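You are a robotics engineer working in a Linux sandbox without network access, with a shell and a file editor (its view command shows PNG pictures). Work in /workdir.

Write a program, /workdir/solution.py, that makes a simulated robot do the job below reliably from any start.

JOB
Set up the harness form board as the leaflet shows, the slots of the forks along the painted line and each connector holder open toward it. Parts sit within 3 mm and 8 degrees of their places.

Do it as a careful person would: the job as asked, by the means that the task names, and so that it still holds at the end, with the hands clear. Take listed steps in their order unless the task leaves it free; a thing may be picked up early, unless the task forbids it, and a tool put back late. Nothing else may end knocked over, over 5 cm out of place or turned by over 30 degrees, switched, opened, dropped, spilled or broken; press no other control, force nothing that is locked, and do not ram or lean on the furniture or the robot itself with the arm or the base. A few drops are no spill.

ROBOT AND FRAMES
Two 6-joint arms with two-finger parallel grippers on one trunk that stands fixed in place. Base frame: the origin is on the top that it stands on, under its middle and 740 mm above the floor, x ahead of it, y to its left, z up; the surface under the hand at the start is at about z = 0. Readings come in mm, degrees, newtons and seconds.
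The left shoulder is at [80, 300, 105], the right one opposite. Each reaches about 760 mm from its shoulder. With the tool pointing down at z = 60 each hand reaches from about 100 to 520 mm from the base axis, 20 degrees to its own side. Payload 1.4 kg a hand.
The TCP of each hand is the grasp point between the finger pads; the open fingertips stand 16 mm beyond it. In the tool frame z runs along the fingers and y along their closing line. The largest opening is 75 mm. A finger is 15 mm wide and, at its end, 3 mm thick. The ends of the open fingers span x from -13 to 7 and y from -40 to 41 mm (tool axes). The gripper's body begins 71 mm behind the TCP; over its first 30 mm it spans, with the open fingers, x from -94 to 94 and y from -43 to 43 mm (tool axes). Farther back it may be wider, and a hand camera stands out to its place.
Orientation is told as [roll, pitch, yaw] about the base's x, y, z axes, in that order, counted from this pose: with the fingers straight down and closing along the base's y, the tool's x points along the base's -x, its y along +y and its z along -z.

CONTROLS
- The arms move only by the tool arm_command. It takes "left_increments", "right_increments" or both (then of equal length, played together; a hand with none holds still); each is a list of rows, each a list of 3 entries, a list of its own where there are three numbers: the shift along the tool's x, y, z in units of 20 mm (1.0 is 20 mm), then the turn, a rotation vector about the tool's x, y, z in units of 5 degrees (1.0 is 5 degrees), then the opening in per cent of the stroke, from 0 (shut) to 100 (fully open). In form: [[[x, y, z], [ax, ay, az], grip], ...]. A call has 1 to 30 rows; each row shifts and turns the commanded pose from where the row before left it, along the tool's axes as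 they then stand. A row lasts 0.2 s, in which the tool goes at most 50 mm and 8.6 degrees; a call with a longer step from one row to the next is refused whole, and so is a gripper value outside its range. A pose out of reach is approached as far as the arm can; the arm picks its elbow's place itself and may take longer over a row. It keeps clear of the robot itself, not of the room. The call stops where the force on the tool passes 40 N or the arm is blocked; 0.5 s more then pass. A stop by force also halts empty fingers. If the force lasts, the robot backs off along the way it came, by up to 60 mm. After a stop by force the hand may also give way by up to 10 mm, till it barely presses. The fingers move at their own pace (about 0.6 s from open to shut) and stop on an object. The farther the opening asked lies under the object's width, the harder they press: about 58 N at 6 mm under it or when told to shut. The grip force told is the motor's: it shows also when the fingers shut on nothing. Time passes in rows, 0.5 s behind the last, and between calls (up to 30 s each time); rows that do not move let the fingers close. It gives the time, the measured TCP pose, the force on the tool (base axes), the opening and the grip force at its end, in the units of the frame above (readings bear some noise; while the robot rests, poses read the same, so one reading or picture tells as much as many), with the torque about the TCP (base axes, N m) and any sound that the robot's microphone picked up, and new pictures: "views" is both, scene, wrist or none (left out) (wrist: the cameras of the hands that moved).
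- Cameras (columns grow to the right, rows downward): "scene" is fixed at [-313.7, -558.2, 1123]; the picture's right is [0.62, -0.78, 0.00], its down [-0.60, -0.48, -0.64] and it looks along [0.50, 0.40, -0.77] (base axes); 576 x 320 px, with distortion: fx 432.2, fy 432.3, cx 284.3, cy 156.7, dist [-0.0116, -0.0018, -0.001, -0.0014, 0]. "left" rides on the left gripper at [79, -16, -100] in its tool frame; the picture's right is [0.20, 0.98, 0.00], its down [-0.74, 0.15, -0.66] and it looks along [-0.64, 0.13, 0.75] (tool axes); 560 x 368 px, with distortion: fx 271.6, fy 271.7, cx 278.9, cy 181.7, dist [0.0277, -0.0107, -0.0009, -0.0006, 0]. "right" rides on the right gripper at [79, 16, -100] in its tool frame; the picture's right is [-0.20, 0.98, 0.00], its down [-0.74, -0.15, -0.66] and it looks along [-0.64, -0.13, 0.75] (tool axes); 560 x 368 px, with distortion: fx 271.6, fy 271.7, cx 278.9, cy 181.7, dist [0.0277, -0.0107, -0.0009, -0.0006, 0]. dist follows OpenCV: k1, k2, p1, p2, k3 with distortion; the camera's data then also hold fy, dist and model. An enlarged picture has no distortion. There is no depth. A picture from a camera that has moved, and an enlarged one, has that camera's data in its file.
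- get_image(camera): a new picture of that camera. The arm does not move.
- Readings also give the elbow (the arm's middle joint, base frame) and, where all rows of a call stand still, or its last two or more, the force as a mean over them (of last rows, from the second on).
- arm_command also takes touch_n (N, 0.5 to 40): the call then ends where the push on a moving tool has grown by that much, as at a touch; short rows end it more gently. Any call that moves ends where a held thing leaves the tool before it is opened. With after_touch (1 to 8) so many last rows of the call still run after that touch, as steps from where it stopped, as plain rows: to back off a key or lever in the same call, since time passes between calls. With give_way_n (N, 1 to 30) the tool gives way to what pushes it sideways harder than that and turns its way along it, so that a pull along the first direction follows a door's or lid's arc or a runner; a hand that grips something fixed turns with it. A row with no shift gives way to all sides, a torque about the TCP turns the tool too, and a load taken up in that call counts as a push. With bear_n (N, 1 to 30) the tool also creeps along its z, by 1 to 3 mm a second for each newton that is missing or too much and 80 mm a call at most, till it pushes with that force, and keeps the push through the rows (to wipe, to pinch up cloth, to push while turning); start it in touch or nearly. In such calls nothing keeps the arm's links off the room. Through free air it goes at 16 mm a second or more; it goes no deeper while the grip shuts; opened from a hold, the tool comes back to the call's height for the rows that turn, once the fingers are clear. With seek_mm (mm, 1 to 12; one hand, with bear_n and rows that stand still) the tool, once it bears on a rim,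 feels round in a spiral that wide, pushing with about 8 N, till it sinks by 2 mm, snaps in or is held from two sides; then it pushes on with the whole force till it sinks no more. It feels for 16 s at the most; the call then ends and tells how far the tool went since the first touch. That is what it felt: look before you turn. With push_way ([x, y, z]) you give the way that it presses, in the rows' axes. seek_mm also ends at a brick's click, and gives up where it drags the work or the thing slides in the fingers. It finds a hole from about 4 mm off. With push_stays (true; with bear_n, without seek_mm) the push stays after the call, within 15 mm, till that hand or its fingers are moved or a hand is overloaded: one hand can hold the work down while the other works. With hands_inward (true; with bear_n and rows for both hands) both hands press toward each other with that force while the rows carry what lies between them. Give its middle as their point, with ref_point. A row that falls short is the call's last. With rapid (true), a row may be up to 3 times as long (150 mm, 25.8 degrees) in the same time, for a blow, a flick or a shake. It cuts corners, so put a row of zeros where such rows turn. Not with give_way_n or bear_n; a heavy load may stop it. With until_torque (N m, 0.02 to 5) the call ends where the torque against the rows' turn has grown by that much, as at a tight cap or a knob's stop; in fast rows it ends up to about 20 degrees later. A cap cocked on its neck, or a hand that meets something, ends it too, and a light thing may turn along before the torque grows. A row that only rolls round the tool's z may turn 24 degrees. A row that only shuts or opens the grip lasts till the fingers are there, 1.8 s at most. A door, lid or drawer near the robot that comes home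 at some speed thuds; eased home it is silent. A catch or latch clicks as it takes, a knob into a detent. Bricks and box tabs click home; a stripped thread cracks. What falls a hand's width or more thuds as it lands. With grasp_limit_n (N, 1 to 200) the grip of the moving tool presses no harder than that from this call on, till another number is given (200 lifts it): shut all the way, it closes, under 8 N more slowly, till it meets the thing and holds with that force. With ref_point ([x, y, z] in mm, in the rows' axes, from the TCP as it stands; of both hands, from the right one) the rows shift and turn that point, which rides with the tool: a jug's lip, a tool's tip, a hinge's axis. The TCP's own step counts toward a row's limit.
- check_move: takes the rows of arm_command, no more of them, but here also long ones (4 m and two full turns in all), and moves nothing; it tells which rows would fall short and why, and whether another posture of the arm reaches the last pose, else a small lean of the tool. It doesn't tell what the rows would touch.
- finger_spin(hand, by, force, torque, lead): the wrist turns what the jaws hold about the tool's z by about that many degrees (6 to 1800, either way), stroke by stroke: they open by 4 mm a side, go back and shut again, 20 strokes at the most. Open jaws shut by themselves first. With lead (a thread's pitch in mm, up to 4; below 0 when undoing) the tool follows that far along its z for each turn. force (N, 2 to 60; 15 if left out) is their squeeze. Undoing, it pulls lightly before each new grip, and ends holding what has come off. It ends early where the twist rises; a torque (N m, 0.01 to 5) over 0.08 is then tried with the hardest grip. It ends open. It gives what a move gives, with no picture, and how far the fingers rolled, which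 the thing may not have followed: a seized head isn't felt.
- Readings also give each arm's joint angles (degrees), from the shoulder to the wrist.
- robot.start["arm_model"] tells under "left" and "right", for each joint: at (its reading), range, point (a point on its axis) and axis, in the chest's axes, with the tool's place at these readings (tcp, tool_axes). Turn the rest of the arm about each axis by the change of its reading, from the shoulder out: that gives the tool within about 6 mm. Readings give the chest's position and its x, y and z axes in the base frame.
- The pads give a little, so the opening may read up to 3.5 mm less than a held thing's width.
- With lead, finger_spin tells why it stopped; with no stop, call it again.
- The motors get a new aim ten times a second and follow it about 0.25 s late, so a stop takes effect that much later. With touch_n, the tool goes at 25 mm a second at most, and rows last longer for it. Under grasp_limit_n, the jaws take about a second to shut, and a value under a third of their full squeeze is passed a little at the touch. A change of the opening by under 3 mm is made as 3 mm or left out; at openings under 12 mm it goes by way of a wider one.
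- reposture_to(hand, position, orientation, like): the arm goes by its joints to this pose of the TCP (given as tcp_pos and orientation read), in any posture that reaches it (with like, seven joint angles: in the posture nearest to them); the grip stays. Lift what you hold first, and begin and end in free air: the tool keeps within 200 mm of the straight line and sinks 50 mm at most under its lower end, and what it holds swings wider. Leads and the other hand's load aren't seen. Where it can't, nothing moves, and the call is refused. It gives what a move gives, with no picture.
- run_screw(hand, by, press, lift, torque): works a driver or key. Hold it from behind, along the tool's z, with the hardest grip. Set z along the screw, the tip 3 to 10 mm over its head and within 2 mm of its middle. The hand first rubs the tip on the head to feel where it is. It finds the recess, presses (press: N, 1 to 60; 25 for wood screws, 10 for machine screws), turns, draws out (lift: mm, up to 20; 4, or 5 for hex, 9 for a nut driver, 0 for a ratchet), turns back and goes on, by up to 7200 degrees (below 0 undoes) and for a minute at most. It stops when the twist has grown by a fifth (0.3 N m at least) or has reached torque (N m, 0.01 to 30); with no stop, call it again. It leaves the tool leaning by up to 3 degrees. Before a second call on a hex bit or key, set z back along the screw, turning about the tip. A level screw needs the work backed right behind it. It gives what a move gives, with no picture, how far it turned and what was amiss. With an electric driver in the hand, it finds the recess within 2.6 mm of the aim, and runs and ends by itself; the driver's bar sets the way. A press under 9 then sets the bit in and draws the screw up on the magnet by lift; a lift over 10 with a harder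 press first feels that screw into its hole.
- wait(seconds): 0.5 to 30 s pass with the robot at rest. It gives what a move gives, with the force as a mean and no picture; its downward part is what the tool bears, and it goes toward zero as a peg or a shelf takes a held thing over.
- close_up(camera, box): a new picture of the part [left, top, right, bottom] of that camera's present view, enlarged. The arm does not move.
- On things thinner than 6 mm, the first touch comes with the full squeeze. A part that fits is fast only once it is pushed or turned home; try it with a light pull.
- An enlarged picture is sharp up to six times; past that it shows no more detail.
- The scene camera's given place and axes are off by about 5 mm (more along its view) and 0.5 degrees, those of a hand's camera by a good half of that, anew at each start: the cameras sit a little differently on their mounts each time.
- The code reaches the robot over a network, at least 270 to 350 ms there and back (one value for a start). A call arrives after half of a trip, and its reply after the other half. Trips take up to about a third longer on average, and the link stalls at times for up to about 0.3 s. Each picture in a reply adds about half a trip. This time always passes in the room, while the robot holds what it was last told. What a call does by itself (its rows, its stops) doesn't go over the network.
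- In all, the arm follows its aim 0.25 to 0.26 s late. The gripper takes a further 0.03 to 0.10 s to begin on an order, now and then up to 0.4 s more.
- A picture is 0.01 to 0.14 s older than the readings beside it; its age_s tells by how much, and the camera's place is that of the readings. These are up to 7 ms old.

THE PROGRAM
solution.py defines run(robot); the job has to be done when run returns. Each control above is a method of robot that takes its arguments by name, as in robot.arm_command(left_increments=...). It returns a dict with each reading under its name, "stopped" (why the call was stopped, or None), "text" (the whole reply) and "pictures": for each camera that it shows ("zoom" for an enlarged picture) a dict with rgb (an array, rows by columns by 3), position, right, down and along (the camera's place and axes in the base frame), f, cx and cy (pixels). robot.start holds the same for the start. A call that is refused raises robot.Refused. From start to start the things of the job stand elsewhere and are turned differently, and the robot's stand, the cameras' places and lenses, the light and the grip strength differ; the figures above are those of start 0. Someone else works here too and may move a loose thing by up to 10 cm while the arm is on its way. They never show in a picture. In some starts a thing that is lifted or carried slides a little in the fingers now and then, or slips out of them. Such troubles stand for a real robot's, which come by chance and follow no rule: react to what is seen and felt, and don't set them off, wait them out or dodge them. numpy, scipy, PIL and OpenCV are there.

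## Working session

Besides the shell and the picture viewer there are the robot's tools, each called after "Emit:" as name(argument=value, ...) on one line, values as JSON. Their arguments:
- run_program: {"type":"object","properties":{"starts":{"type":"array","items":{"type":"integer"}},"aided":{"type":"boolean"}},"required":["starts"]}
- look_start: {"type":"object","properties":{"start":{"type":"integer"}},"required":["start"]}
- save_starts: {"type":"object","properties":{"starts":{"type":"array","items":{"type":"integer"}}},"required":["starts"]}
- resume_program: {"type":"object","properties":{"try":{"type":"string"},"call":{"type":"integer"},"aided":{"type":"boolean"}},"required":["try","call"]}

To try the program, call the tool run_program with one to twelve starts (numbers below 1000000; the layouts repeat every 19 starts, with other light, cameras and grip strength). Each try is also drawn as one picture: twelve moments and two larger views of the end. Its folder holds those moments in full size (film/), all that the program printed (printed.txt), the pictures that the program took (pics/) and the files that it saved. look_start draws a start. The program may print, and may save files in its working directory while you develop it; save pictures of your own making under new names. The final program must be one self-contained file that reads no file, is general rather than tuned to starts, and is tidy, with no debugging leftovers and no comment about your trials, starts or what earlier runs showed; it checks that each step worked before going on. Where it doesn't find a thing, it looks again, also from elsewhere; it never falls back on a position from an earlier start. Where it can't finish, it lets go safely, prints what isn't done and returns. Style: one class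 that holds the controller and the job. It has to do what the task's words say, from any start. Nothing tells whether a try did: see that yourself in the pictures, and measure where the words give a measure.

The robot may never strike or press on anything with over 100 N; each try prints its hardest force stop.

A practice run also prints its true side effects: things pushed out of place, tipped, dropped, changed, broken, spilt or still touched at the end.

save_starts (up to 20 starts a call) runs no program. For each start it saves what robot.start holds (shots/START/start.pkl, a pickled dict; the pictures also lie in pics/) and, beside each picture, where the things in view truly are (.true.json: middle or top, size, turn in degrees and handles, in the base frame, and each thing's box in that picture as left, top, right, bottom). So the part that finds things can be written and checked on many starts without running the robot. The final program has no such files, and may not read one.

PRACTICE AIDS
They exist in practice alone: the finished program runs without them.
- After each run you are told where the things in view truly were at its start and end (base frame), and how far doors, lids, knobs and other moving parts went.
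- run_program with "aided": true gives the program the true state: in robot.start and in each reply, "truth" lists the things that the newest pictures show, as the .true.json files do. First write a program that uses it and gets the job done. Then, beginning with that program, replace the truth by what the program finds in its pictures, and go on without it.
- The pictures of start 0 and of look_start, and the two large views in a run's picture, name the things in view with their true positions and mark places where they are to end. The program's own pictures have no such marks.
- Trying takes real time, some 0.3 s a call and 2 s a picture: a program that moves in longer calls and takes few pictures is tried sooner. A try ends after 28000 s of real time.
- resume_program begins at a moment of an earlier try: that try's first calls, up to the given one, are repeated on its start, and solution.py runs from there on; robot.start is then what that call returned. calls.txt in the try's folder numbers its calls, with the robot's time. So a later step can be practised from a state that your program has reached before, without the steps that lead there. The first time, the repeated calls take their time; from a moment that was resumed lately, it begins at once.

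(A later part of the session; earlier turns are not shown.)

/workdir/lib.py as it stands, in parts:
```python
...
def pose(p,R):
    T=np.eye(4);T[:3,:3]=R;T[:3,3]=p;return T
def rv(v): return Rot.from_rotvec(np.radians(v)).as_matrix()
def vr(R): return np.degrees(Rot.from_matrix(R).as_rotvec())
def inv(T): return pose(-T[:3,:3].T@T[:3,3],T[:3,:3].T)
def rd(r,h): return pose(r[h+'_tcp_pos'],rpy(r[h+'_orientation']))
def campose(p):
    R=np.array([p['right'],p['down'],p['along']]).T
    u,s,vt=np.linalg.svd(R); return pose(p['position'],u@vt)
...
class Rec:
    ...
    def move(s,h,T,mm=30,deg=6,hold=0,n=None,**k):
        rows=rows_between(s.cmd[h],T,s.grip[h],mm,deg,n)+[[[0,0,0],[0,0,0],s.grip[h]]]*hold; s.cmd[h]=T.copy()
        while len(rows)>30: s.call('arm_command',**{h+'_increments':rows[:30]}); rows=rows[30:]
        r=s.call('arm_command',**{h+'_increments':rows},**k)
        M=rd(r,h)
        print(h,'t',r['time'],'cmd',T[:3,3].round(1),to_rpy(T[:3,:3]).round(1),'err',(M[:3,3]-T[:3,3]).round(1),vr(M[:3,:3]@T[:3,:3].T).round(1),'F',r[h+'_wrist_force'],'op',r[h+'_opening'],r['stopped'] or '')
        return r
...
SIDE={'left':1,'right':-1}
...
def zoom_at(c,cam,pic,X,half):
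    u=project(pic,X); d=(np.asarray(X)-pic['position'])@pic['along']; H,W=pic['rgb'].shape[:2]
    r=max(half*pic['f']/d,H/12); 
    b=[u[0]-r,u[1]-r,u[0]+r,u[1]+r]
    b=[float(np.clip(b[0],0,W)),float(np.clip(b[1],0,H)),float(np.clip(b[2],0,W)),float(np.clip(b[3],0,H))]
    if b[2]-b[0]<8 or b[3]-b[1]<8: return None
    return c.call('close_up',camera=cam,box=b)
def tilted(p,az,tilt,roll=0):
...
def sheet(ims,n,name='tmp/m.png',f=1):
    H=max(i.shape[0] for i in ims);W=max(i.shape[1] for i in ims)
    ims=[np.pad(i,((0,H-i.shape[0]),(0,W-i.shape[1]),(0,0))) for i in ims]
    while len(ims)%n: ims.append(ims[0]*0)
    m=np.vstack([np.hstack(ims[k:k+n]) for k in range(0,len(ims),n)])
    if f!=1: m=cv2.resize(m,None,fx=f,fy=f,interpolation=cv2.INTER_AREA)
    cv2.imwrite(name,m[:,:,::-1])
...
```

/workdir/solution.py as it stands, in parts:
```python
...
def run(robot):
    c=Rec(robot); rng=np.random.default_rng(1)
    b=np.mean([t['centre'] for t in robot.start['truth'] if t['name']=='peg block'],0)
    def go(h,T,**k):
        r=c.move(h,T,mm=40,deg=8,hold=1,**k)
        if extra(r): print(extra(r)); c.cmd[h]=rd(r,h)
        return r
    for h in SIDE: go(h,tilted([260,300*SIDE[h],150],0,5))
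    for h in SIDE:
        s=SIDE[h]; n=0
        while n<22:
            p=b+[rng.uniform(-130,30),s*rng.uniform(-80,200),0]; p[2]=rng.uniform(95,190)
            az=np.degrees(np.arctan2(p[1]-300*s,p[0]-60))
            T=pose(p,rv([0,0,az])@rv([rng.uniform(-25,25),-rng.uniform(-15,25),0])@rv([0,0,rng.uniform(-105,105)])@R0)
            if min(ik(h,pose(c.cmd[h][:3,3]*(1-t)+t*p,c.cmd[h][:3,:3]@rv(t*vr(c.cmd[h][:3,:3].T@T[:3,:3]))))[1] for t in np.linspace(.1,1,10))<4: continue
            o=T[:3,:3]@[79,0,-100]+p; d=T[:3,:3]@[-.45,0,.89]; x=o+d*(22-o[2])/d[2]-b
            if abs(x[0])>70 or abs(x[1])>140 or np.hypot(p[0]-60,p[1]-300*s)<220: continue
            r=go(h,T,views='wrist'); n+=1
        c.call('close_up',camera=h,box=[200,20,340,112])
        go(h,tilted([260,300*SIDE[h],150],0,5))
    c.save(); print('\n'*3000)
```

```bash
cd /workdir; mkdir -p src; cat > dv.py <<'EOF'
from lib import *
from types import SimpleNamespace as NS
def make_view(p):
    rgb=p['rgb']
    if 'dist' in p:
        K=np.array([[p['f'],0,p['cx']],[0,p['fy'],p['cy']],[0,0,1]]); K2=K.copy(); K2[1,1]=p['f']
        m=cv2.initUndistortRectifyMap(K,np.array(p['dist'],float),None,K2,rgb.shape[1::-1],cv2.CV_32FC1)
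        rgb=cv2.remap(rgb,*m,cv2.INTER_CUBIC,borderMode=cv2.BORDER_REPLICATE)
    return NS(rgb=rgb.astype(np.float32),T=campose(p),f=p['f'],c=np.array([p['cx'],p['cy']]),size=np.array(rgb.shape[1::-1]))
def ap(T,P): return np.asarray(P,float)@T[:3,:3].T+T[:3,3]
def pix(v,Y): return v.f*Y[...,:2]/np.maximum(Y[...,2:],1)+v.c
def samp(img,uv): 
    uv=uv.astype(np.float32); return cv2.remap(img,uv[...,0],uv[...,1],cv2.INTER_LINEAR,borderMode=cv2.BORDER_REPLICATE)
def hole(r,c): return np.array([70.*(1-r),78.*(2-c),0])
LINE=[((1,0),(1,1)),((1,1),(1,2)),((1,2),(1,3)),((1,3),(0,3)),((0,3),(0,4)),((1,1),(2,1)),((2,1),(2,2)),((2,2),(2,3)),((2,3),(2,4))]
def rect_pts(c,hx,hy,step,m=1):
    P=[];N=[]
    for ax,(a,b) in enumerate(((hx,hy),(hy,hx))):
        for s in (-1,1):
            for t in np.linspace(-b+m,b-m,max(2,int(2*b/step))):
                p=np.zeros(3);n=np.zeros(3);p[ax]=s*a;p[1-ax]=t;n[ax]=s;P.append(c+p);N.append(n)
    return np.array(P),np.array(N)
def board_model(w=2,gap=8,hx=105,hy=190):
    P=[];N=[];K=[]
    for a,b in LINE:
        A,B=hole(*a),hole(*b); d=np.maximum(abs(A-B)/2-gap,w); p,n=rect_pts((A+B)/2,d[0],d[1],4); P+=[p];N+=[n];K+=[(abs(n@(A-B))>1)*1]
    p,n=rect_pts(np.zeros(3),hx,hy,8,3); P+=[p];N+=[-n];K+=[2+(n[:,1]!=0)]
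    return np.vstack(P),np.vstack(N),np.concatenate(K)
def edges(img,uv,n,reach):
    k=np.arange(-reach-2,reach+3.); t=n[:,::-1]*[1,-1]
    q=uv[:,None]+k[None,:,None]*n[:,None]
    pr=sum(samp(img,q+s*t[:,None]) for s in (-1,0,1))/3
    g=pr[:,2:]-pr[:,:-2]; k=k[1:-1]
    i=1+np.argmax((g*np.exp(-.5*(k/reach)**2))[:,1:-1]*((g[:,1:-1]>=g[:,2:])&(g[:,1:-1]>=g[:,:-2])),1); j=np.arange(len(uv))
    a,b,c=g[j,i-1],g[j,i],g[j,i+1]
    return k[i]+np.clip(.5*(a-c)/np.minimum(a-2*b+c,-1e-6),-1,1),b
def track(v,C,model,free,reaches=(30,20,12,8,5,3,3)):
    P,N,K=model; img=v.rgb[...,2]
    for reach in reaches:
        Y=ap(C,P); uv=pix(v,Y); t=pix(v,ap(C,P+.1*np.cross([0,0,1],N)))-uv; n=t[:,::-1]*[1,-1]; n/=np.linalg.norm(n,axis=1)[:,None]+1e-9
        n*=np.sign((n*(pix(v,ap(C,P+.1*N))-uv)).sum(1))[:,None]
        ok=(Y[:,2]>20)&(uv>3).all(1)&(uv<v.size-4).all(1); ok&=samp(free,uv[None])[0]>.99
        d,g=edges(img,uv[ok],n[ok],reach); idx=np.flatnonzero(ok)[g>10]; n=n[idx]; goal=uv[idx]+d[g>10,None]*n
        for it in range(8):
            Y=ap(C,P[idx]); r=((goal-pix(v,Y))*n).sum(1)
            a=np.c_[n,-(n*Y[:,:2]).sum(1)/Y[:,2]]*(v.f/Y[:,2:]); J=np.c_[a,np.radians(np.cross(Y,a))]
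            s=max(.4,reach/2*.7**it); w=1/(1+(r/s)**2)**2
            H=J.T@(J*w[:,None]); x=np.linalg.solve(H+np.diag([.02]*3+[.2]*3)*reach**2,J.T@(w*r)); C=pose(x[:3],rv(x[3:]))@C
    return C,NS(idx=idx,r=r,inl=(abs(r)<.7).sum()/ok.sum(),n=ok.sum(),H=H,a=a)
def finger_free(views):
    m=np.percentile([v.rgb.max(2) for v in views],70,axis=0)<95
    m=cv2.morphologyEx(m.astype(np.uint8),cv2.MORPH_OPEN,np.ones((3,3)))
    return 1-cv2.dilate(m,np.ones((9,9))).astype(np.float32)
EOF
cat > an1.py <<'EOF'
from dv import *
out={}
M=board_model(); res=[]
for run in ('008_start13','008_start9'):
    L=pickle.load(open(f'runs/{run}/log.pkl','rb'))
    bl=[t for t in L[0][2]['truth'] if t['name']=='peg block']; b=np.mean([t['centre'] for t in bl],0); b[2]=22
    d=np.subtract(bl[0]['centre'],bl[1]['centre']); d*=np.sign(d[1]); B=pose(b,rv([0,0,np.degrees(np.arctan2(-d[0],d[1]))]))
    for h in SIDE:
        es=[e for e in L[1:] if h in e[2].get('pictures',{})]; vs=[make_view(e[2]['pictures'][h]) for e in es]; free=finger_free(vs); rng=np.random.default_rng(0); D=np.eye(4); rows=[]
        for e,v in zip(es,vs):
            best=None
            for k in range(40):
                C,i=track(v,pose(np.zeros(3),rv(rng.normal(size=3)*2.5*(k>0)))@D@inv(v.T)@B,M,free)
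                if best is None or i.inl>best[1].inl: best=C,i
                if best[1].inl>.75: break
            C,i=best; 
            if i.inl<.65: print('bad',i.inl); continue
            D=C@inv(inv(v.T)@B); R=rd(e[2],h); true=B@inv(C)@inv(v.T)@R
            rows.append(NS(q=np.array(e[2][h+'_joint angles']),read=R,cam=v.T,C=C,H=i.H,cmd=e[3][h],F=e[2][h+'_wrist_force']))
            res.append(np.c_[M[2][i.idx],i.r/((i.a@C[:3,:3])*M[1][i.idx]).sum(1),i.r])
            if len(rows)<9: print(run,h,rows[-1].q[[0,1,3,4,5,6]].round(),(true[:3,3]-R[:3,3]).round(1),vr(true[:3,:3]@R[:3,:3].T).round(1),i.n,round(i.inl,2))
        out[run,h]=(rows,B,L[0][2]['arm_model'][h])
res=np.vstack(res)
for k in range(4): print(k,np.percentile(res[res[:,0]==k,1],[25,50,75]).round(2),np.median(abs(res[res[:,0]==k,2])))
pickle.dump(out,open('tmp/cal.pkl','wb'))
EOF
time python3 an1.py
```

```text
008_start13 left [31. 29. 66. 74. 64.  1.] [18.4  1.   6.2] [-1.5 -2.7 -0.6] 208 0.98
008_start13 left [ 53.  30.  60.  80. 103.  86.] [10.2 -5.   6.2] [-1.6 -1.4 -0.9] 340 0.98
008_start13 left [24. 26. 74. 74. 64. 74.] [15.9  2.6  7.2] [-1.3 -2.9 -0.6] 278 1.0
008_start13 left [ 24.   4.  93.  68.  78. -58.] [18.1 -2.3  9.9] [-1.4 -2.6 -1. ] 341 0.96
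008_start13 left [ 56.   2. 101.  67. 103.  -7.] [12.4 -6.3  5.7] [-2.  -1.4 -0.9] 328 0.98
008_start13 left [50. 44. 41. 84. 86. -9.] [14.6 -4.9  4.9] [-1.8 -1.7 -0.9] 201 1.0
008_start13 left [ 29.  14.  79.  84.  84. -27.] [18.9 -3.   6.1] [-1.6 -2.6 -0.8] 361 0.96
008_start13 left [ 48.   7. 100.  70. 104. -59.] [15.1 -6.5  4.9] [-2.  -1.4 -0.6] 312 0.97
008_start13 right [  22.   -7.  112.   58.   67. -102.] [18.6  0.4 -0. ] [-0.9  0.4 -1.9] 388 0.97
008_start13 right [23. 21. 83. 81. 67. 25.] [21.9  0.7 -2. ] [-2.  -0.2 -1.3] 373 1.0
008_start13 right [ 50.  12.  76.  81. 106.  96.] [21.1 -1.9 -1.8] [-1.1 -0.8 -1.7] 236 0.97
008_start13 right [46.  6. 89. 68. 75. 84.] [21.5 -0.9 -5.2] [-2.  -0.  -1.7] 330 1.0
008_start13 right [ 21.  -7. 106.  62.  83.  55.] [21.3 -1.9 -1.6] [-1.   0.2 -2. ] 161 0.98
008_start13 right [22. 12. 95. 59. 65. 46.] [21.6 -1.2 -2.5] [-1.6  0.7 -1.8] 230 1.0
008_start13 right [ 28. -23. 125.  54.  80. -51.] [20.4  1.2 -0.4] [-0.6 -0.  -2. ] 349 0.95
008_start13 right [ 44.  12.  83.  77. 103. -52.] [20.2  2.1  0.2] [-0.7 -1.  -1.7] 328 0.99
008_start9 left [36. 30. 64. 74. 64.  1.] [23.1 14.  -5.1] [ 3.6  3.6 -0.6] 260 0.98
008_start9 left [ 58.  34.  54.  83. 103.  86.] [25.  19.6 -8.3] [ 5.3  2.5 -0.8] 317 0.99
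008_start9 left [30. 28. 72. 75. 64. 74.] [21.4 10.4 -3.8] [ 2.8  3.9 -0.5] 226 1.0
008_start9 left [ 30.   3.  94.  67.  78. -58.] [22.4 10.4 -6.2] [ 3.2  4.2 -0.6] 325 0.94
008_start9 left [ 36.  14.  79.  84.  83. -28.] [24.6 13.9 -0.6] [ 3.2  3.7 -0.5] 347 0.97
008_start9 left [ 55.   7. 100.  70. 104. -58.] [30.2 15.4 -1.4] [ 4.9  2.9 -0.5] 284 0.97
bad 0.22491349480968859
bad 0.6304347826086957
008_start9 left [ 36. -10. 103.  77.  83. -24.] [23.2 14.4 -3.6] [ 3.5  3.7 -0.4] 303 0.95
008_start9 left [ 58.   2. 110.  44.  92. -40.] [30.3 18.2 -8.9] [ 5.3  2.4 -0.7] 332 0.96
bad 0.30120481927710846
008_start9 right [ 18.   5. 103.  59.  65.  44.] [21.4 -2.7 -1.2] [ 1.  -1.7  2.4] 203 1.0
008_start9 right [ 42.   5.  91.  77. 103. -50.] [21.   4.3 -4.2] [0.8 0.7 2.4] 329 0.98
008_start9 right [ 56.  12.  82.  74. 100.  -4.] [22.   2.9 -2.3] [0.4 0.5 2.7] 289 0.93
008_start9 right [ 34.  11.  91.  74.  91. -69.] [19.9  5.5 -2.6] [ 1.3 -0.1  2.5] 331 0.98
008_start9 right [54.  5. 94. 72. 93.  1.] [22.4  2.5 -2.7] [0.7 0.3 2.6] 347 0.97
008_start9 right [ 22. -10. 115.  62.  82.  64.] [20.3 -3.5 -1.6] [ 0.9 -1.   2.7] 193 1.0
008_start9 right [ 53.   8. 104.  53. 115. -40.] [21.9  2.9 -3.7] [-0.1  0.8  2.4] 234 0.98
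008_start9 right [38. 19. 71. 83. 97. 27.] [23.1 -0.5 -2.1] [0.8 0.2 2.7] 243 1.0
0 [-0.12 -0.06 -0.  ] 0.08282912405368328
1 [-0.54 -0.23 -0.08] 0.2449133347978653
2 [-0.07 -0.02  0.03] 0.04315280304541029
3 [-0.09 -0.02  0.05] 0.051087778459312116
real	0m5.279s
user	0m5.306s
sys	0m0.340s
```

```bash
cd /workdir; cat > an2.py <<'EOF'
from dv import *
from scipy.optimize import least_squares
np.set_printoptions(suppress=True,linewidth=200)
out=pickle.load(open('tmp/cal.pkl','rb'))
def chain(h,q,d=np.zeros(6)):
    s=SIDE[h]; q=q+d
    A=pose([60,300*s,105],rv([0,0,-s*q[0]])); B=A@pose([20,0,0],rv([0,q[1],0])); C=B@pose([0,0,264.05],rv([0,q[2]-13.76,0]))
    D=C@pose([0,0,252.24],rv([0,q[3]+13.76,0])); E=D@pose([0,0,74],rv([-s*(q[4]-90),0,0])); F=E@pose([0,0,0],rv([0,0,-s*q[5]]))
    return [A,B,C,D,E,F,F@pose([44,0,166.3],np.eye(3))]
def tw(x): return pose(x[:3],rv(x[3:]))
for key,(rows,B,am) in out.items():
    h=key[1]; B=B@pose([-20,0,0],np.eye(3)); cam=np.mean([inv(r.read)@r.cam for r in rows],0)
    for r in rows: r.qq=ik(h,r.cam@np.linalg.inv(cam))[0]; fr=chain(h,r.qq); com=ap(fr[6],[-40,0,-130]); r.tau=np.array([np.cross(com-fr[i][:3,3],[0,0,-1])@fr[i][:3,a] for i,a in((1,1),(2,1),(3,1),(4,0))])/[300,300,100,40]
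    for a,b in zip([rows[0]]+rows,rows): b.dir=np.sign(b.qq-a.qq)
    print(key,abs(chain(h,rows[0].qq)[6]-rows[0].read).max().round(2),cam[:3,3].round(2),vr(cam[:3,:3]).round(2))
    names=dict(off=6,board=3,cam=6,base=3,flex=4,back=6,gain=6,gsign=2); sig=dict(off=3,board=3,cam=3,base=3,flex=2,back=1,gain=2,gsign=1)
    for use in (['off','board','cam'],['off','board','cam','base'],['off','board','cam','flex'],['off','board','cam','base','flex'],['off','board','cam','base','flex','gain'],['off','board','cam','base','flex','back'],['off','board','cam','base','flex','back','gsign','gain']):
        def unpack(x):
            p={k:np.zeros(n) for k,n in names.items()};i=0
            for k in use: p[k]=x[i:i+names[k]];i+=names[k]
            return p
        def err(x):
            p=unpack(x);o=[]
            Bt=B@tw(np.r_[p['board'][:2],p['base'],p['board'][2]])
            for r in rows:
                d=p['off']+np.r_[0,p['flex']*r.tau,0]+p['back']*r.dir+p['gain']*np.sin(np.radians(r.qq-[35,10,90,70,90,0]))+np.r_[0,0,0,p['gsign']*np.tanh(r.tau[2:]*10),0]
                E=inv(chain(h,r.qq,d)[6]@tw(p['cam']))@Bt@inv(r.C)@np.linalg.inv(cam); o.append(np.r_[E[:3,3],vr(E[:3,:3])])
            return np.array(o)
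        s=np.concatenate([[sig[k]]*names[k] for k in use])
        x=least_squares(lambda x:np.r_[(err(x)/([.5]*3+[.15]*3)).ravel(),x/s],0.*s).x
        print('  ',use[3:],err(x).std(0).round(2))
        if len(use) in(3,5,8): print('      ',{k:v.round(2).tolist() for k,v in unpack(x).items() if k in use})
EOF
time python3 an2.py
```

```text
('008_start13', 'left') 0.19 [ 78.41 -15.66 -99.41] [-34.3  -27.97  74.74]
   [] [0.82 0.5  0.95 0.21 0.19 0.16]
       {'off': [1.06, 0.35, -0.66, -2.24, -0.31, -0.78], 'board': [6.4, -7.88, -1.05], 'cam': [-0.45, 1.01, -5.05, -0.12, -0.14, -0.0]}
   ['base'] [0.37 0.4  0.35 0.12 0.13 0.11]
   ['flex'] [0.74 0.49 0.93 0.19 0.16 0.14]
   ['base', 'flex'] [0.38 0.38 0.32 0.1  0.08 0.1 ]
       {'off': [0.58, 0.29, 0.03, -2.45, -1.0, -0.71], 'board': [5.06, -6.36, -0.49], 'cam': [-0.51, 1.2, -4.26, -0.03, -0.11, -0.21], 'base': [-4.73, -0.12, 1.09], 'flex': [0.24, -0.21, 0.61, -0.61]}
   ['base', 'flex', 'gain'] [0.37 0.38 0.33 0.1  0.07 0.1 ]
   ['base', 'flex', 'back'] [0.33 0.34 0.31 0.1  0.07 0.08]
   ['base', 'flex', 'back', 'gsign', 'gain'] [0.3  0.32 0.31 0.09 0.06 0.1 ]
       {'off': [0.51, 0.01, 0.28, -2.34, -1.03, -0.7], 'board': [4.58, -5.75, -0.5], 'cam': [-0.59, 1.13, -4.51, -0.0, -0.16, -0.16], 'base': [-4.22, -0.13, 1.13], 'flex': [0.4, -0.4, 0.29, 0.35], 'back': [-0.07, -0.05, -0.05, -0.02, -0.06, -0.02], 'gain': [0.28, -0.1, -0.07, -0.26, -0.52, -0.02], 'gsign': [0.04, -0.09]}
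('008_start13', 'right') 0.25 [  78.55   16.78 -100.7 ] [-29.48 -36.24  96.88]
   [] [0.83 0.74 0.9  0.18 0.22 0.11]
       {'off': [0.19, 0.42, -0.53, 0.63, 1.28, 0.55], 'board': [0.77, 0.57, 0.31], 'cam': [-2.01, -0.44, 1.59, 0.34, -0.1, 0.88]}
   ['base'] [0.42 0.42 0.32 0.07 0.11 0.13]
   ['flex'] [0.69 0.64 0.91 0.15 0.19 0.1 ]
   ['base', 'flex'] [0.39 0.37 0.29 0.06 0.07 0.11]
       {'off': [-0.27, 0.2, 0.3, 0.23, 0.68, 0.66], 'board': [-1.7, -1.34, -0.4], 'cam': [-2.06, -0.71, 1.88, 0.26, -0.07, 1.2], 'base': [-5.47, 0.24, 1.11], 'flex': [0.32, 0.05, 0.73, 0.5]}
   ['base', 'flex', 'gain'] [0.38 0.37 0.29 0.06 0.07 0.1 ]
   ['base', 'flex', 'back'] [0.39 0.39 0.29 0.05 0.07 0.08]
   ['base', 'flex', 'back', 'gsign', 'gain'] [0.36 0.35 0.29 0.06 0.04 0.07]
       {'off': [-0.26, 0.11, 0.12, 0.39, 0.69, 0.67], 'board': [-1.72, -1.36, -0.41], 'cam': [-1.99, -0.69, 1.95, 0.26, -0.05, 1.2], 'base': [-4.74, 0.25, 1.1], 'flex': [0.4, 0.05, 0.01, 0.26], 'back': [-0.03, -0.01, -0.0, -0.01, -0.05, -0.06], 'gain': [0.07, 0.04, 0.09, -0.12, 0.35, -0.07], 'gsign': [0.18, 0.17]}
('008_start9', 'left') 0.14 [ 78.39 -15.62 -99.48] [-34.34 -28.01  74.69]
   [] [0.73 0.67 0.85 0.14 0.22 0.16]
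       {'off': [-2.04, 0.53, 0.17, 4.71, 0.4, -1.05], 'board': [-7.01, 6.57, 1.9], 'cam': [0.92, 1.59, 0.7, -0.07, -0.04, -0.18]}
   ['base'] [0.48 0.49 0.38 0.1  0.18 0.13]
   ['flex'] [0.64 0.54 0.84 0.15 0.19 0.16]
   ['base', 'flex'] [0.44 0.42 0.36 0.07 0.11 0.13]
       {'off': [-2.48, 0.73, -0.0, 5.28, -0.21, -1.0], 'board': [-8.71, 8.15, 2.49], 'cam': [0.95, 1.76, 0.78, 0.03, 0.01, -0.36], 'base': [-0.39, -0.13, 1.05], 'flex': [0.07, -0.2, 1.02, -0.54]}
   ['base', 'flex', 'gain'] [0.44 0.43 0.34 0.07 0.11 0.09]
   ['base', 'flex', 'back'] [0.38 0.41 0.35 0.07 0.09 0.12]
   ['base', 'flex', 'back', 'gsign', 'gain'] [0.4  0.35 0.33 0.06 0.07 0.09]
       {'off': [-2.59, 0.5, 0.36, 5.09, -0.32, -1.05], 'board': [-8.86, 8.27, 2.53], 'cam': [1.15, 1.82, 1.15, 0.02, 0.06, -0.35], 'base': [-1.27, -0.21, 1.13], 'flex': [0.24, -0.41, 0.42, -0.78], 'back': [-0.01, -0.03, 0.03, -0.03, -0.03, -0.03], 'gain': [0.2, -0.08, -0.03, -0.01, 0.67, -0.1], 'gsign': [0.21, -0.14]}
('008_start9', 'right') 0.18 [  78.57   16.89 -100.73] [-29.44 -36.25  96.83]
   [] [0.59 0.36 0.65 0.12 0.11 0.12]
       {'off': [-0.12, -0.09, 0.12, -0.62, -1.26, -1.89], 'board': [1.09, 1.32, 0.26], 'cam': [-3.86, -1.2, 2.85, 0.03, -0.06, -0.96]}
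   ['base'] [0.32 0.26 0.33 0.09 0.08 0.12]
   ['flex'] [0.48 0.32 0.64 0.1  0.1  0.11]
   ['base', 'flex'] [0.31 0.22 0.33 0.06 0.06 0.12]
       {'off': [-0.37, -0.45, 0.61, -1.09, -1.59, -1.88], 'board': [0.63, 0.91, -0.12], 'cam': [-3.9, -1.49, 4.0, -0.01, 0.0, -0.73], 'base': [-3.52, 0.2, 0.47], 'flex': [0.28, 0.14, 0.38, 0.42]}
   ['base', 'flex', 'gain'] [0.31 0.21 0.33 0.06 0.05 0.11]
   ['base', 'flex', 'back'] [0.3  0.2  0.31 0.05 0.05 0.08]
   ['base', 'flex', 'back', 'gsign', 'gain'] [0.26 0.2  0.3  0.06 0.05 0.07]
       {'off': [-0.38, 0.27, 0.35, -0.77, -1.57, -1.86], 'board': [0.47, 0.71, -0.15], 'cam': [-3.9, -1.48, 4.03, -0.02, 0.01, -0.72], 'base': [-2.97, 0.14, 0.53], 'flex': [-0.35, 0.15, 0.28, 0.58], 'back': [-0.06, 0.02, -0.01, 0.0, -0.01, -0.08], 'gain': [0.13, 0.52, 0.09, -0.18, 0.35, -0.0], 'gsign': [-0.05, 0.09]}
real	0m17.952s
user	0m17.793s
sys	0m0.046s
```

```bash
cd /workdir
cat >> dv.py <<'EOF'
def box(hx,hy,z0,z1,x=0,y=0,r=0):
    return (np.array([[x+a*(hx-r),y+b*(hy-r),z] for z in(z0+r,z1-r) for a in(-1,1) for b in(-1,1)],float),r)
def disc(R,z0,z1,r=0,n=24):
    a=np.arange(n)*2*np.pi/n
    return (np.array([[(R-r)*np.cos(t),(R-r)*np.sin(t),z] for z in(z0+r,z1-r) for t in a]),r)
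def peg(h,b,c,L): return (np.vstack([box(h,h,c,L+1)[0],box(b,b,0,0)[0][:4]]),0)
def tint(rgb,col):
    r,g,b=np.moveaxis(np.log(rgb+8),-1,0)
    if col=='blue': s=(b-r-.3)/.3
    if col=='red': s=(r-g-.68)/.25
    if col=='green': s=np.minimum(g-r-.22,g-b)/.22
    if col=='yellow': s=np.minimum((g-b-1.0)/.3,(.7-(r-g))/.15)
    if col=='black': s=np.minimum((np.log(80)-r)/.3,(.4-(r-b))/.15)
    return np.clip(s,-1,1)
def outline(model,C,v,step=4):
    hs=[];o=[]
    for V,r in model:
        Y=ap(C,V);uv=pix(v,Y);i=cv2.convexHull(uv.astype(np.float32),returnPoints=False)[:,0];j=np.roll(i,-1)
        d=uv[j]-uv[i];l=np.linalg.norm(d,axis=1)+1e-9;n=d[:,::-1]*[1,-1]/l[:,None];rp=r*v.f/Y[:,2].mean()
        hs.append((n,(n*uv[i]).sum(1)+rp))
        s=np.arange(step/2,l.sum(),step);cum=np.cumsum(l);e=np.searchsorted(cum,s);t=1-(cum[e]-s)/l[e]
        o.append((i[e],j[e],t,n[e]))
    ns=np.vstack([a[3] for a in o]);pc=np.concatenate([[k]*len(a[2]) for k,a in enumerate(o)])
    def pts(model,C):
        Y=np.vstack([ap(C,V[i]*(1-t[:,None])+V[j]*t[:,None]) for (V,r),(i,j,t,n) in zip(model,o)])
        a=np.c_[ns,-(ns*Y[:,:2]).sum(1)/Y[:,2]];a/=np.linalg.norm(a,axis=1)[:,None]
        return Y+a*np.array([r for V,r in model])[pc.astype(int),None]
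    uv=pix(v,pts(model,C));ok=(uv>3).all(1)&(uv<v.size-4).all(1)
    for k,(n,b) in enumerate(hs): ok&=(pc==k)|((uv@n.T-b).max(1)>.7)
    return (lambda m,C:pix(v,pts(m,C))[ok]),ns[ok]
def sharp(rgb,uv,n):
    k=np.arange(-4,5.);t=n[:,::-1]*[1,-1];q=uv[:,None]+k[None,:,None]*n[:,None]
    pr=sum(samp(rgb,q+s*t[:,None]) for s in (-1,0,1))/3
    g=np.linalg.norm(pr[:,2:]-pr[:,:-2],axis=2);i=1+np.argmax(g[:,1:-1],1);j=np.arange(len(uv));a,b,c=g[j,i-1],g[j,i],g[j,i+1]
    return k[1:-1][i]+np.clip(.5*(a-c)/np.minimum(a-2*b+c,-1e-6),-1,1)
def tw(x): return pose(x[:3],rv(x[3:]))
EOF
cat > an3.py <<'EOF'
from dv import *
from scipy.optimize import least_squares
np.set_printoptions(suppress=True,linewidth=200)
A=pickle.load(open('runs/006_start0/log.pkl','rb'));B=pickle.load(open('runs/007_start23/log.pkl','rb'))
za=[e[2]['pictures']['zoom'] for e in A if e[0]=='close_up'];zb={i:e[2]['pictures']['zoom'] for i,e in enumerate(B) if e[0]=='close_up'}
def up(x,y,a): return pose([x,y,0],rv([0,0,a]))
G=pose([375,-269,15],rv([0,0,-50])@rv([90,0,0]))@pose([0,0,-21.5],np.eye(3))
obs=[('fork','blue',za[0],up(324,457,-38)),('fork','blue',za[1],up(324,457,-38)),('fork','blue',za[5],up(575,318,122)),('fork','blue',zb[1],up(339,-461,-166)),('fork','blue',zb[14],up(418,-462,-15)),('fork','blue',zb[17],up(418,-462,-15)),
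('post','yellow',za[2],up(294,254,-144)),('post','yellow',zb[3],up(519,-280,95)),('post','yellow',zb[8],up(519,-280,95)),
('holder','red',za[3],up(454,234,-72)),('holder','red',za[6],up(454,234,-72)),('holder','red',za[8],up(454,234,-72)),('holder','black',zb[4],up(184,-241,73)),('holder','green',zb[7],G),('holder','green',zb[10],G),('holder','green',zb[12],G)]
D=dict(ph=5,pb=3.3,pc=2,L=15,fb=31,fx=6,ft=5,fy=13,fr=1.3,fr2=1.3,fl=20,sr=7.5,hr=10.5,hz=54,pr=1,hb=25,wt=3.5,bt=4,r=1,r2=1)
def models(x):
    d=NS(**dict(zip(D,x)));p=peg(d.ph,d.pb,d.pc,d.L)
    return dict(fork=[p,box(8,13,d.L,d.fb,r=d.fr)]+[box(d.fx,d.ft/2,d.fb-2,61,y=s*(d.fy-d.ft/2),r=d.fr2) for s in(-1,1)],
      post=[p,disc(11,d.L,d.fl,d.pr),disc(d.sr,d.fl-1,d.hz+1),disc(d.hr,d.hz,61,d.pr)],
      holder=[p,box(16,15,d.L,d.hb,r=d.r),box(d.bt/2,14,d.hb-2,43,x=-16+d.bt/2,r=d.r2)]+[box(16,d.wt/2,d.hb-2,43,y=s*(15-d.wt/2),r=d.r2) for s in(-1,1)])
x0=np.array(list(D.values()),float);x=x0.copy();S=[]
for kind,col,p,T in obs:
    v=make_view(p);C=inv(v.T)@T;t=tint(cv2.GaussianBlur(v.rgb,(0,0),.7),col)
    m=np.zeros(t.shape,np.float32)
    for V,r in models(x)[kind]: cv2.fillConvexPoly(m,cv2.convexHull(pix(v,ap(C,V)).astype(np.int32)),1)
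    sc=cv2.matchTemplate(np.pad(t,120,constant_values=-1),m,cv2.TM_CCORR);sh=np.array(cv2.minMaxLoc(sc)[3])-120
    C[:2,3]+=sh*ap(C,[0,0,30])[2]/v.f;S.append(NS(kind=kind,v=v,t=t,C=C))
for it,reach in enumerate((15,10,8,6,5,4,4,4,4)):
    M=models(x)
    for s in S:
        s.fn,s.n=outline(M[s.kind],s.C,s.v,3);uv=s.fn(M[s.kind],s.C);d,g=edges(-s.t,uv,s.n,reach);s.goal=uv+d[:,None]*s.n;s.w=g>.3
        s.sh=sharp(s.v.rgb,s.goal,s.n);s.goal+=s.sh[:,None]*s.n
        s.res=lambda M,y,s=s:((s.goal-s.fn(M[s.kind],s.C@tw(y)))*s.n).sum(1)*s.w
        s.C=s.C@tw(least_squares(lambda y:np.r_[s.res(M,y),y*.3],np.zeros(6),loss='cauchy',f_scale=reach/5).x)
    if it>3:
        def f(z):
            M=models(z[:len(x)]);return np.concatenate([s.res(M,y) for s,y in zip(S,z[len(x):].reshape(-1,6))]+[(z[:len(x)]-x0)*.3])
        z=least_squares(f,np.r_[x,np.zeros(6*len(S))],loss='cauchy',f_scale=.6,max_nfev=12).x;x=z[:len(x)]
        for s,y in zip(S,z[len(x):].reshape(-1,6)): s.C=s.C@tw(y)
print(dict(zip(D,x.round(2).tolist())));M=models(x);ims=[]
for s,o in zip(S,obs):
    E=s.v.T@s.C;print(o[1],np.median(abs(s.res(M,np.zeros(6)))).round(2),np.median(s.sh).round(2),(np.linalg.norm(s.C[:3,3])-np.linalg.norm((inv(s.v.T)@o[3])[:3,3])).round(1),vr(E[:3,:3]@o[3][:3,:3].T).round(1))
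    im=s.v.rgb.astype(np.uint8);uv=s.fn(M[s.kind],s.C)
    for u in uv.round().astype(int): im[u[1],u[0]]=255
    c=int(np.clip(uv[:,0].mean(),140,420));ims.append(im[:,c-140:c+140])
sheet(ims,6,f=.9)
EOF
time python3 an3.py
```

```text
Traceback (most recent call last):
  File "/workdir/an3.py", line 22, in <module>
    sc=cv2.matchTemplate(np.pad(t,120,constant_values=-1),m,cv2.TM_CCORR);sh=np.array(cv2.minMaxLoc(sc)[3])-120
cv2.error: OpenCV(4.12.0) /io/opencv/modules/imgproc/src/templmatch.cpp:1168: error: (-215:Assertion failed) (depth == CV_8U || depth == CV_32F) && type == _templ.type() && _img.dims() <= 2 in function 'matchTemplate'


real	0m0.939s
user	0m0.729s
sys	0m0.198s
```

View /workdir/tmp/m.png

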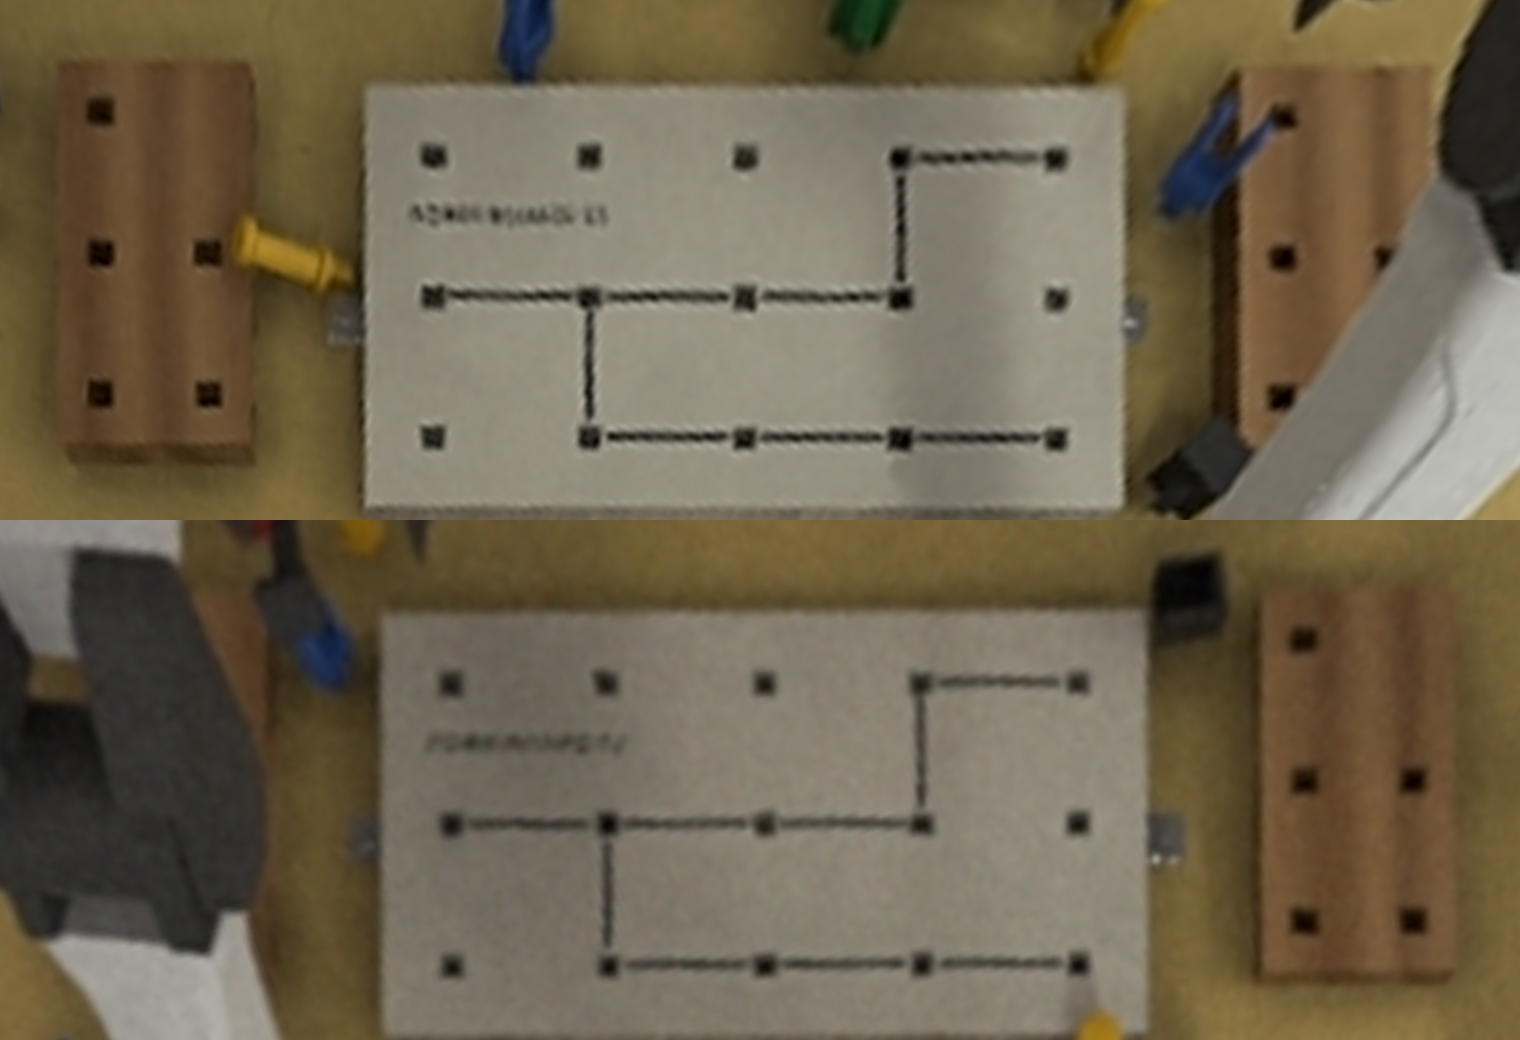

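```bash
cd /workdir; sed -i 's/return np.clip(s,-1,1)$/return np.clip(s,-1,1).astype(np.float32)/' dv.py; time python3 an3.py
```

```text
{'ph': 5.03, 'pb': 3.47, 'pc': 2.04, 'L': 14.96, 'fb': 30.81, 'fx': 5.93, 'ft': 5.82, 'fy': 12.97, 'fr': 1.95, 'fr2': 1.74, 'fl': 18.28, 'sr': 6.95, 'hr': 10.38, 'hz': 56.34, 'pr': 0.29, 'hb': 26.84, 'wt': 3.79, 'bt': 4.29, 'r': 1.17, 'r2': 0.74}
blue 0.04 0.91 -1.2 [-0.2  1.4 -1.9]
blue 0.06 1.21 0.6 [ 0.4  1.8 -1.9]
blue 0.06 1.04 6.1 [ 1.2  1.2 -1.7]
blue 0.09 0.86 1.7 [ 0.3 -0.1  1.2]
blue 0.05 1.41 5.4 [ 0.2  2.5 -0.1]
blue 0.05 1.32 5.3 [ 0.   2.2 -0.1]
yellow 0.18 1.92 1.4 [ 1.1 -2.3 -3.1]
yellow 0.2 1.21 2.9 [ 3.4 -2.5 -2.8]
yellow 0.2 0.8 5.6 [-0.5 -1.2 -1. ]
red 0.13 1.17 5.9 [ 1.2  1.2 -1. ]
red 0.18 0.67 1.1 [ 0.5  1.6 -1.2]
red 0.12 0.26 2.4 [ 0.5  1.1 -1.3]
black 0.07 1.09 1.1 [-0.4  0.2  0.9]
green 0.29 0.01 3.6 [ 0.6  1.5 -0.1]
green 0.22 0.28 4.0 [ 0.   1.7 -0.8]
green 0.1 0.06 4.3 [-0.1  2.8 -1.1]
real	0m20.705s
user	0m25.735s
sys	0m0.233s
```

```bash
cd /workdir; sed -i 's/^D=dict.*/D=dict(ph=5,pb=3.5,pc=2,L=15,fb=31,fx=6,ft=6,fy=13,fr=1.9,fr2=1.7,fl=19,sr=7,hr=10,hz=55,pr=1,hr2=1.5,hb=27,wt=4,bt=4,r=1,r2=1)/; s/disc(d.hr,d.hz,61,d.pr)/disc(d.hr,d.hz,61,d.hr2)/; s/sheet(ims,6,f=.9)/sheet(ims[4:],6,f=.9)/' an3.py; python3 an3.py | head -10
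```

```text
{'ph': 5.03, 'pb': 3.48, 'pc': 2.05, 'L': 14.96, 'fb': 30.81, 'fx': 5.94, 'ft': 5.85, 'fy': 12.99, 'fr': 1.94, 'fr2': 1.79, 'fl': 18.24, 'sr': 6.94, 'hr': 10.37, 'hz': 56.33, 'pr': 0.31, 'hr2': 0.35, 'hb': 26.85, 'wt': 3.8, 'bt': 4.27, 'r': 1.15, 'r2': 0.73}
blue 0.05 0.91 -1.1 [-0.2  1.5 -1.9]
blue 0.06 1.17 0.6 [ 0.4  1.8 -1.9]
blue 0.06 1.05 6.0 [ 1.2  1.2 -1.7]
blue 0.08 0.86 1.8 [ 0.3 -0.1  1.1]
blue 0.05 1.45 5.4 [ 0.2  2.5 -0. ]
blue 0.05 1.32 5.2 [ 0.   2.2 -0.1]
yellow 0.2 1.91 1.3 [ 1.2 -2.4 -3.2]
yellow 0.22 1.22 1.9 [ 3.4 -2.7  1.9]
yellow 0.21 0.81 5.3 [-0.5 -1.3 -1. ]
```

View /workdir/tmp/m.png

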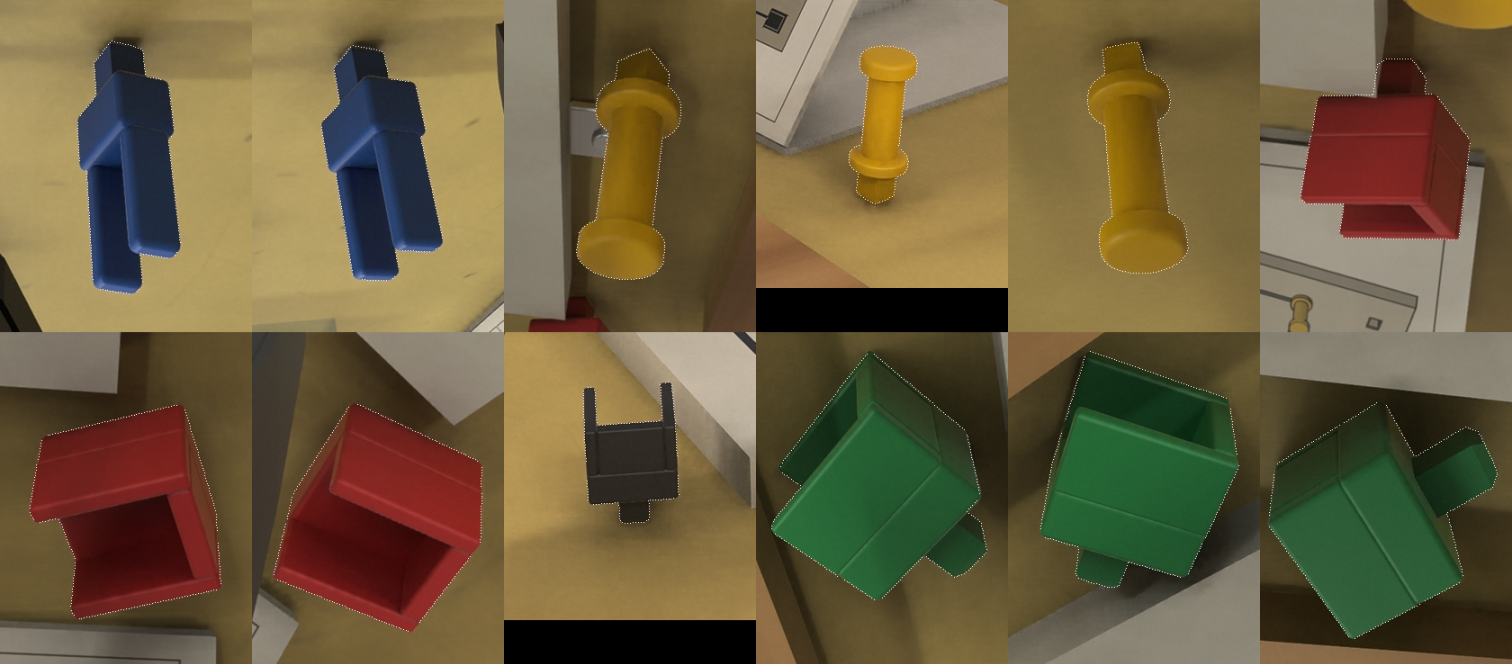

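```bash
cd /workdir
cat > an4.py <<'EOF'
from dv import *
import glob
from scipy.optimize import least_squares
np.set_printoptions(suppress=True,linewidth=200)
CAM={'left':pose([78.45,-15.6,-99.5],rv([-34.33,-27.98,74.68])),'right':pose([78.55,16.8,-100.7],rv([-29.46,-36.25,96.85]))}
S=[];G={}
def add(g,h,p,op):
    v=make_view(p);G.setdefault((g,h),len(G));S.append(NS(g=G[g,h],h=h,v=v,op=op,t=np.clip((np.log(85)-np.log(v.rgb[...,0]+8))/.3,-1,1).astype(np.float32),z='dist' not in p))
for f in sorted(glob.glob('shots/*/start.pkl')):
    d=pickle.load(open(f,'rb'))
    for h in SIDE: add(int(f.split('/')[1]),h,d['pictures'][h],d[h+'_opening'])
for run,g,h in (('006_start0',0,'left'),('007_start23',23,'right')):
  for e in pickle.load(open(f'runs/{run}/log.pkl','rb'))[1:]:
    if h in e[2].get('pictures',{}): op=e[2][h+'_opening'];add(g,h,e[2]['pictures'][h],op)
    if e[1].get('camera')==h: add(g,h,e[2]['pictures']['zoom'],op)
D=dict(x0=7,x1=7,x2=7,b0=-5,b1=-28,b2=-55,t0=2.5,t1=6,t2=17,z1=-6,y0=0,y1=0,y2=1,r=.8,tb=2.5)
def model(x,op):
    d=NS(**dict(zip(D,x)));M=[]
    for s in(-1,1):
        ring=lambda a,b,y,t,z:[[u,s*(op/2+w),z] for u in(a-d.r,b+d.r) for w in(y+d.r,t-d.r)]
        r0,r1,r2=ring(d.x0,d.b0,d.y0,d.t0,16-d.r),ring(d.x1,d.b1,d.y1,d.t1,d.z1),ring(d.x2,d.b2,d.y2,d.t2,-30)
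        M+=[(np.array(r0+r1),d.r),(np.array(r1+r2),d.r)]
    return M
x0=np.array(list(D.values()),float);x=x0.copy();Y=np.zeros((len(G),6));sig=np.array([3]*3+[.3]*3)
Cof=lambda s,y:inv(tw(y)@CAM[s.h]) if 0 else inv(pose(CAM[s.h][:3,3]+y[:3],rv(y[3:])@CAM[s.h][:3,:3]))
for it,reach in enumerate((14,10,6,4,4,3,3,3)):
    U=[s for s in S if it>1 or not s.z]
    for s in U:
        C=Cof(s,Y[s.g]);M=model(x,s.op);s.fn,s.n=outline(M,C,s.v,8 if s.z else 3);uv=s.fn(M,C)
        if len(uv)==0: s.res=lambda x,y:np.zeros(0);continue
        d,g=edges(-s.t,uv,s.n,reach*(3 if s.z else 1));s.goal=uv+d[:,None]*s.n;sh=sharp(s.v.rgb,s.goal,s.n);s.w=(g>.3)*(abs(sh)<2)*(.5 if s.z else 1);s.goal+=sh[:,None]*s.n
        s.res=lambda x,y,s=s:((s.goal-s.fn(model(x,s.op),Cof(s,y)))*s.n).sum(1)*s.w
    for k in range(6):
        n=len(x);H=np.diag(np.r_[np.full(n,1/2.**2 if it>0 else 1e6),np.tile(1/sig**2,len(G))]);b=-H@np.r_[x-x0,Y.ravel()]
        for s in U:
            r=s.res(x,Y[s.g]);J=np.array([(s.res(x+e[:n],Y[s.g]+e[n:])-r)/1e-3 for e in np.eye(n+6)*1e-3]).T
            w=1/(1+(r/max(.4,reach/3*.7**k))**2)**2/.5**2;i=np.r_[np.arange(n),n+6*s.g+np.arange(6)];H[np.ix_(i,i)]+=J.T@(J*w[:,None]);b[i]-=J.T@(w*r)
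        d=np.linalg.solve(H,b);x=x+d[:n];Y+=d[n:].reshape(-1,6)
print(dict(zip(D,x.round(2).tolist())))
for h in SIDE:
    y=Y[[i for (g,hh),i in G.items() if hh==h]];print(h,y.mean(0).round(2),y.std(0).round(2))
for k in ((13,'left'),(13,'right'),(9,'left'),(9,'right')): print(k,Y[G[k]].round(2))
print([round(float(np.median(abs(r[r!=0]))),2) for r in (s.res(x,Y[s.g]) for s in S) if (r!=0).any()])
ims=[]
for s in [s for s in S if s.z and s.g==0][-3:]+[S[0],S[1],S[6]]:
    im=(255*(s.v.rgb/255).clip(0)**.6).astype(np.uint8)
    for u in s.fn(model(x,s.op),Cof(s,Y[s.g])).round().astype(int): im[u[1],u[0]]=255,0,0
    ims.append(im)
sheet(ims,3)
EOF
time python3 an4.py
```

```text
{'x0': 5.8, 'x1': 5.83, 'x2': 5.92, 'b0': -6.88, 'b1': -30.09, 'b2': -48.17, 't0': 3.03, 't1': 7.69, 't2': 15.54, 'z1': -10.94, 'y0': -0.02, 'y1': 0.82, 'y2': 2.32, 'r': 0.5, 'tb': 2.5}
left [-0.17 -0.98  0.87 -0.14  0.02  0.05] [2.84 1.67 2.56 0.15 0.14 0.14]
right [ 0.22 -0.81  1.38 -0.06 -0.01 -0.14] [2.   1.67 2.66 0.19 0.12 0.14]
(13, 'left') [-0.33  1.08 -3.33 -0.11 -0.15  0.04]
(13, 'right') [-2.26 -1.77  2.33  0.17 -0.08 -0.22]
(9, 'left') [ 0.64  1.63  1.55 -0.03  0.07 -0.03]
(9, 'right') [-4.31 -1.27  4.64 -0.02  0.02 -0.23]
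[0.12, 0.07, 0.09, 0.08, 0.08, 0.07, 0.09, 0.08, 0.1, 0.09, 0.08, 0.08, 0.08, 0.08, 0.09, 0.08, 0.08, 0.06, 0.06, 0.07, 0.09, 0.08, 0.09, 0.06, 0.08, 0.07, 0.09, 0.1, 0.07, 0.09, 0.09, 0.09, 0.09, 0.08, 0.09, 0.07, 0.08, 0.08, 0.09, 0.07, 0.08, 0.08, 0.09, 0.08, 0.08, 0.07, 0.07, 0.06, 0.08, 0.07, 0.09, 0.27, 0.09, 0.1, 0.27, 0.09, 0.11, 0.1, 0.3, 0.46, 0.41, 0.08, 0.13, 0.11, 0.47, 0.11, 0.85, 0.1, 0.36, 0.13, 0.61, 0.61, 0.19, 0.2, 0.38, 2.57, 2.58, 4.41, 0.12, 0.16, 0.21, 0.11, 0.22, 0.09, 0.4, 0.6, 0.1, 0.43, 0.24]
real	0m14.066s
user	0m13.912s
sys	0m0.407s
```

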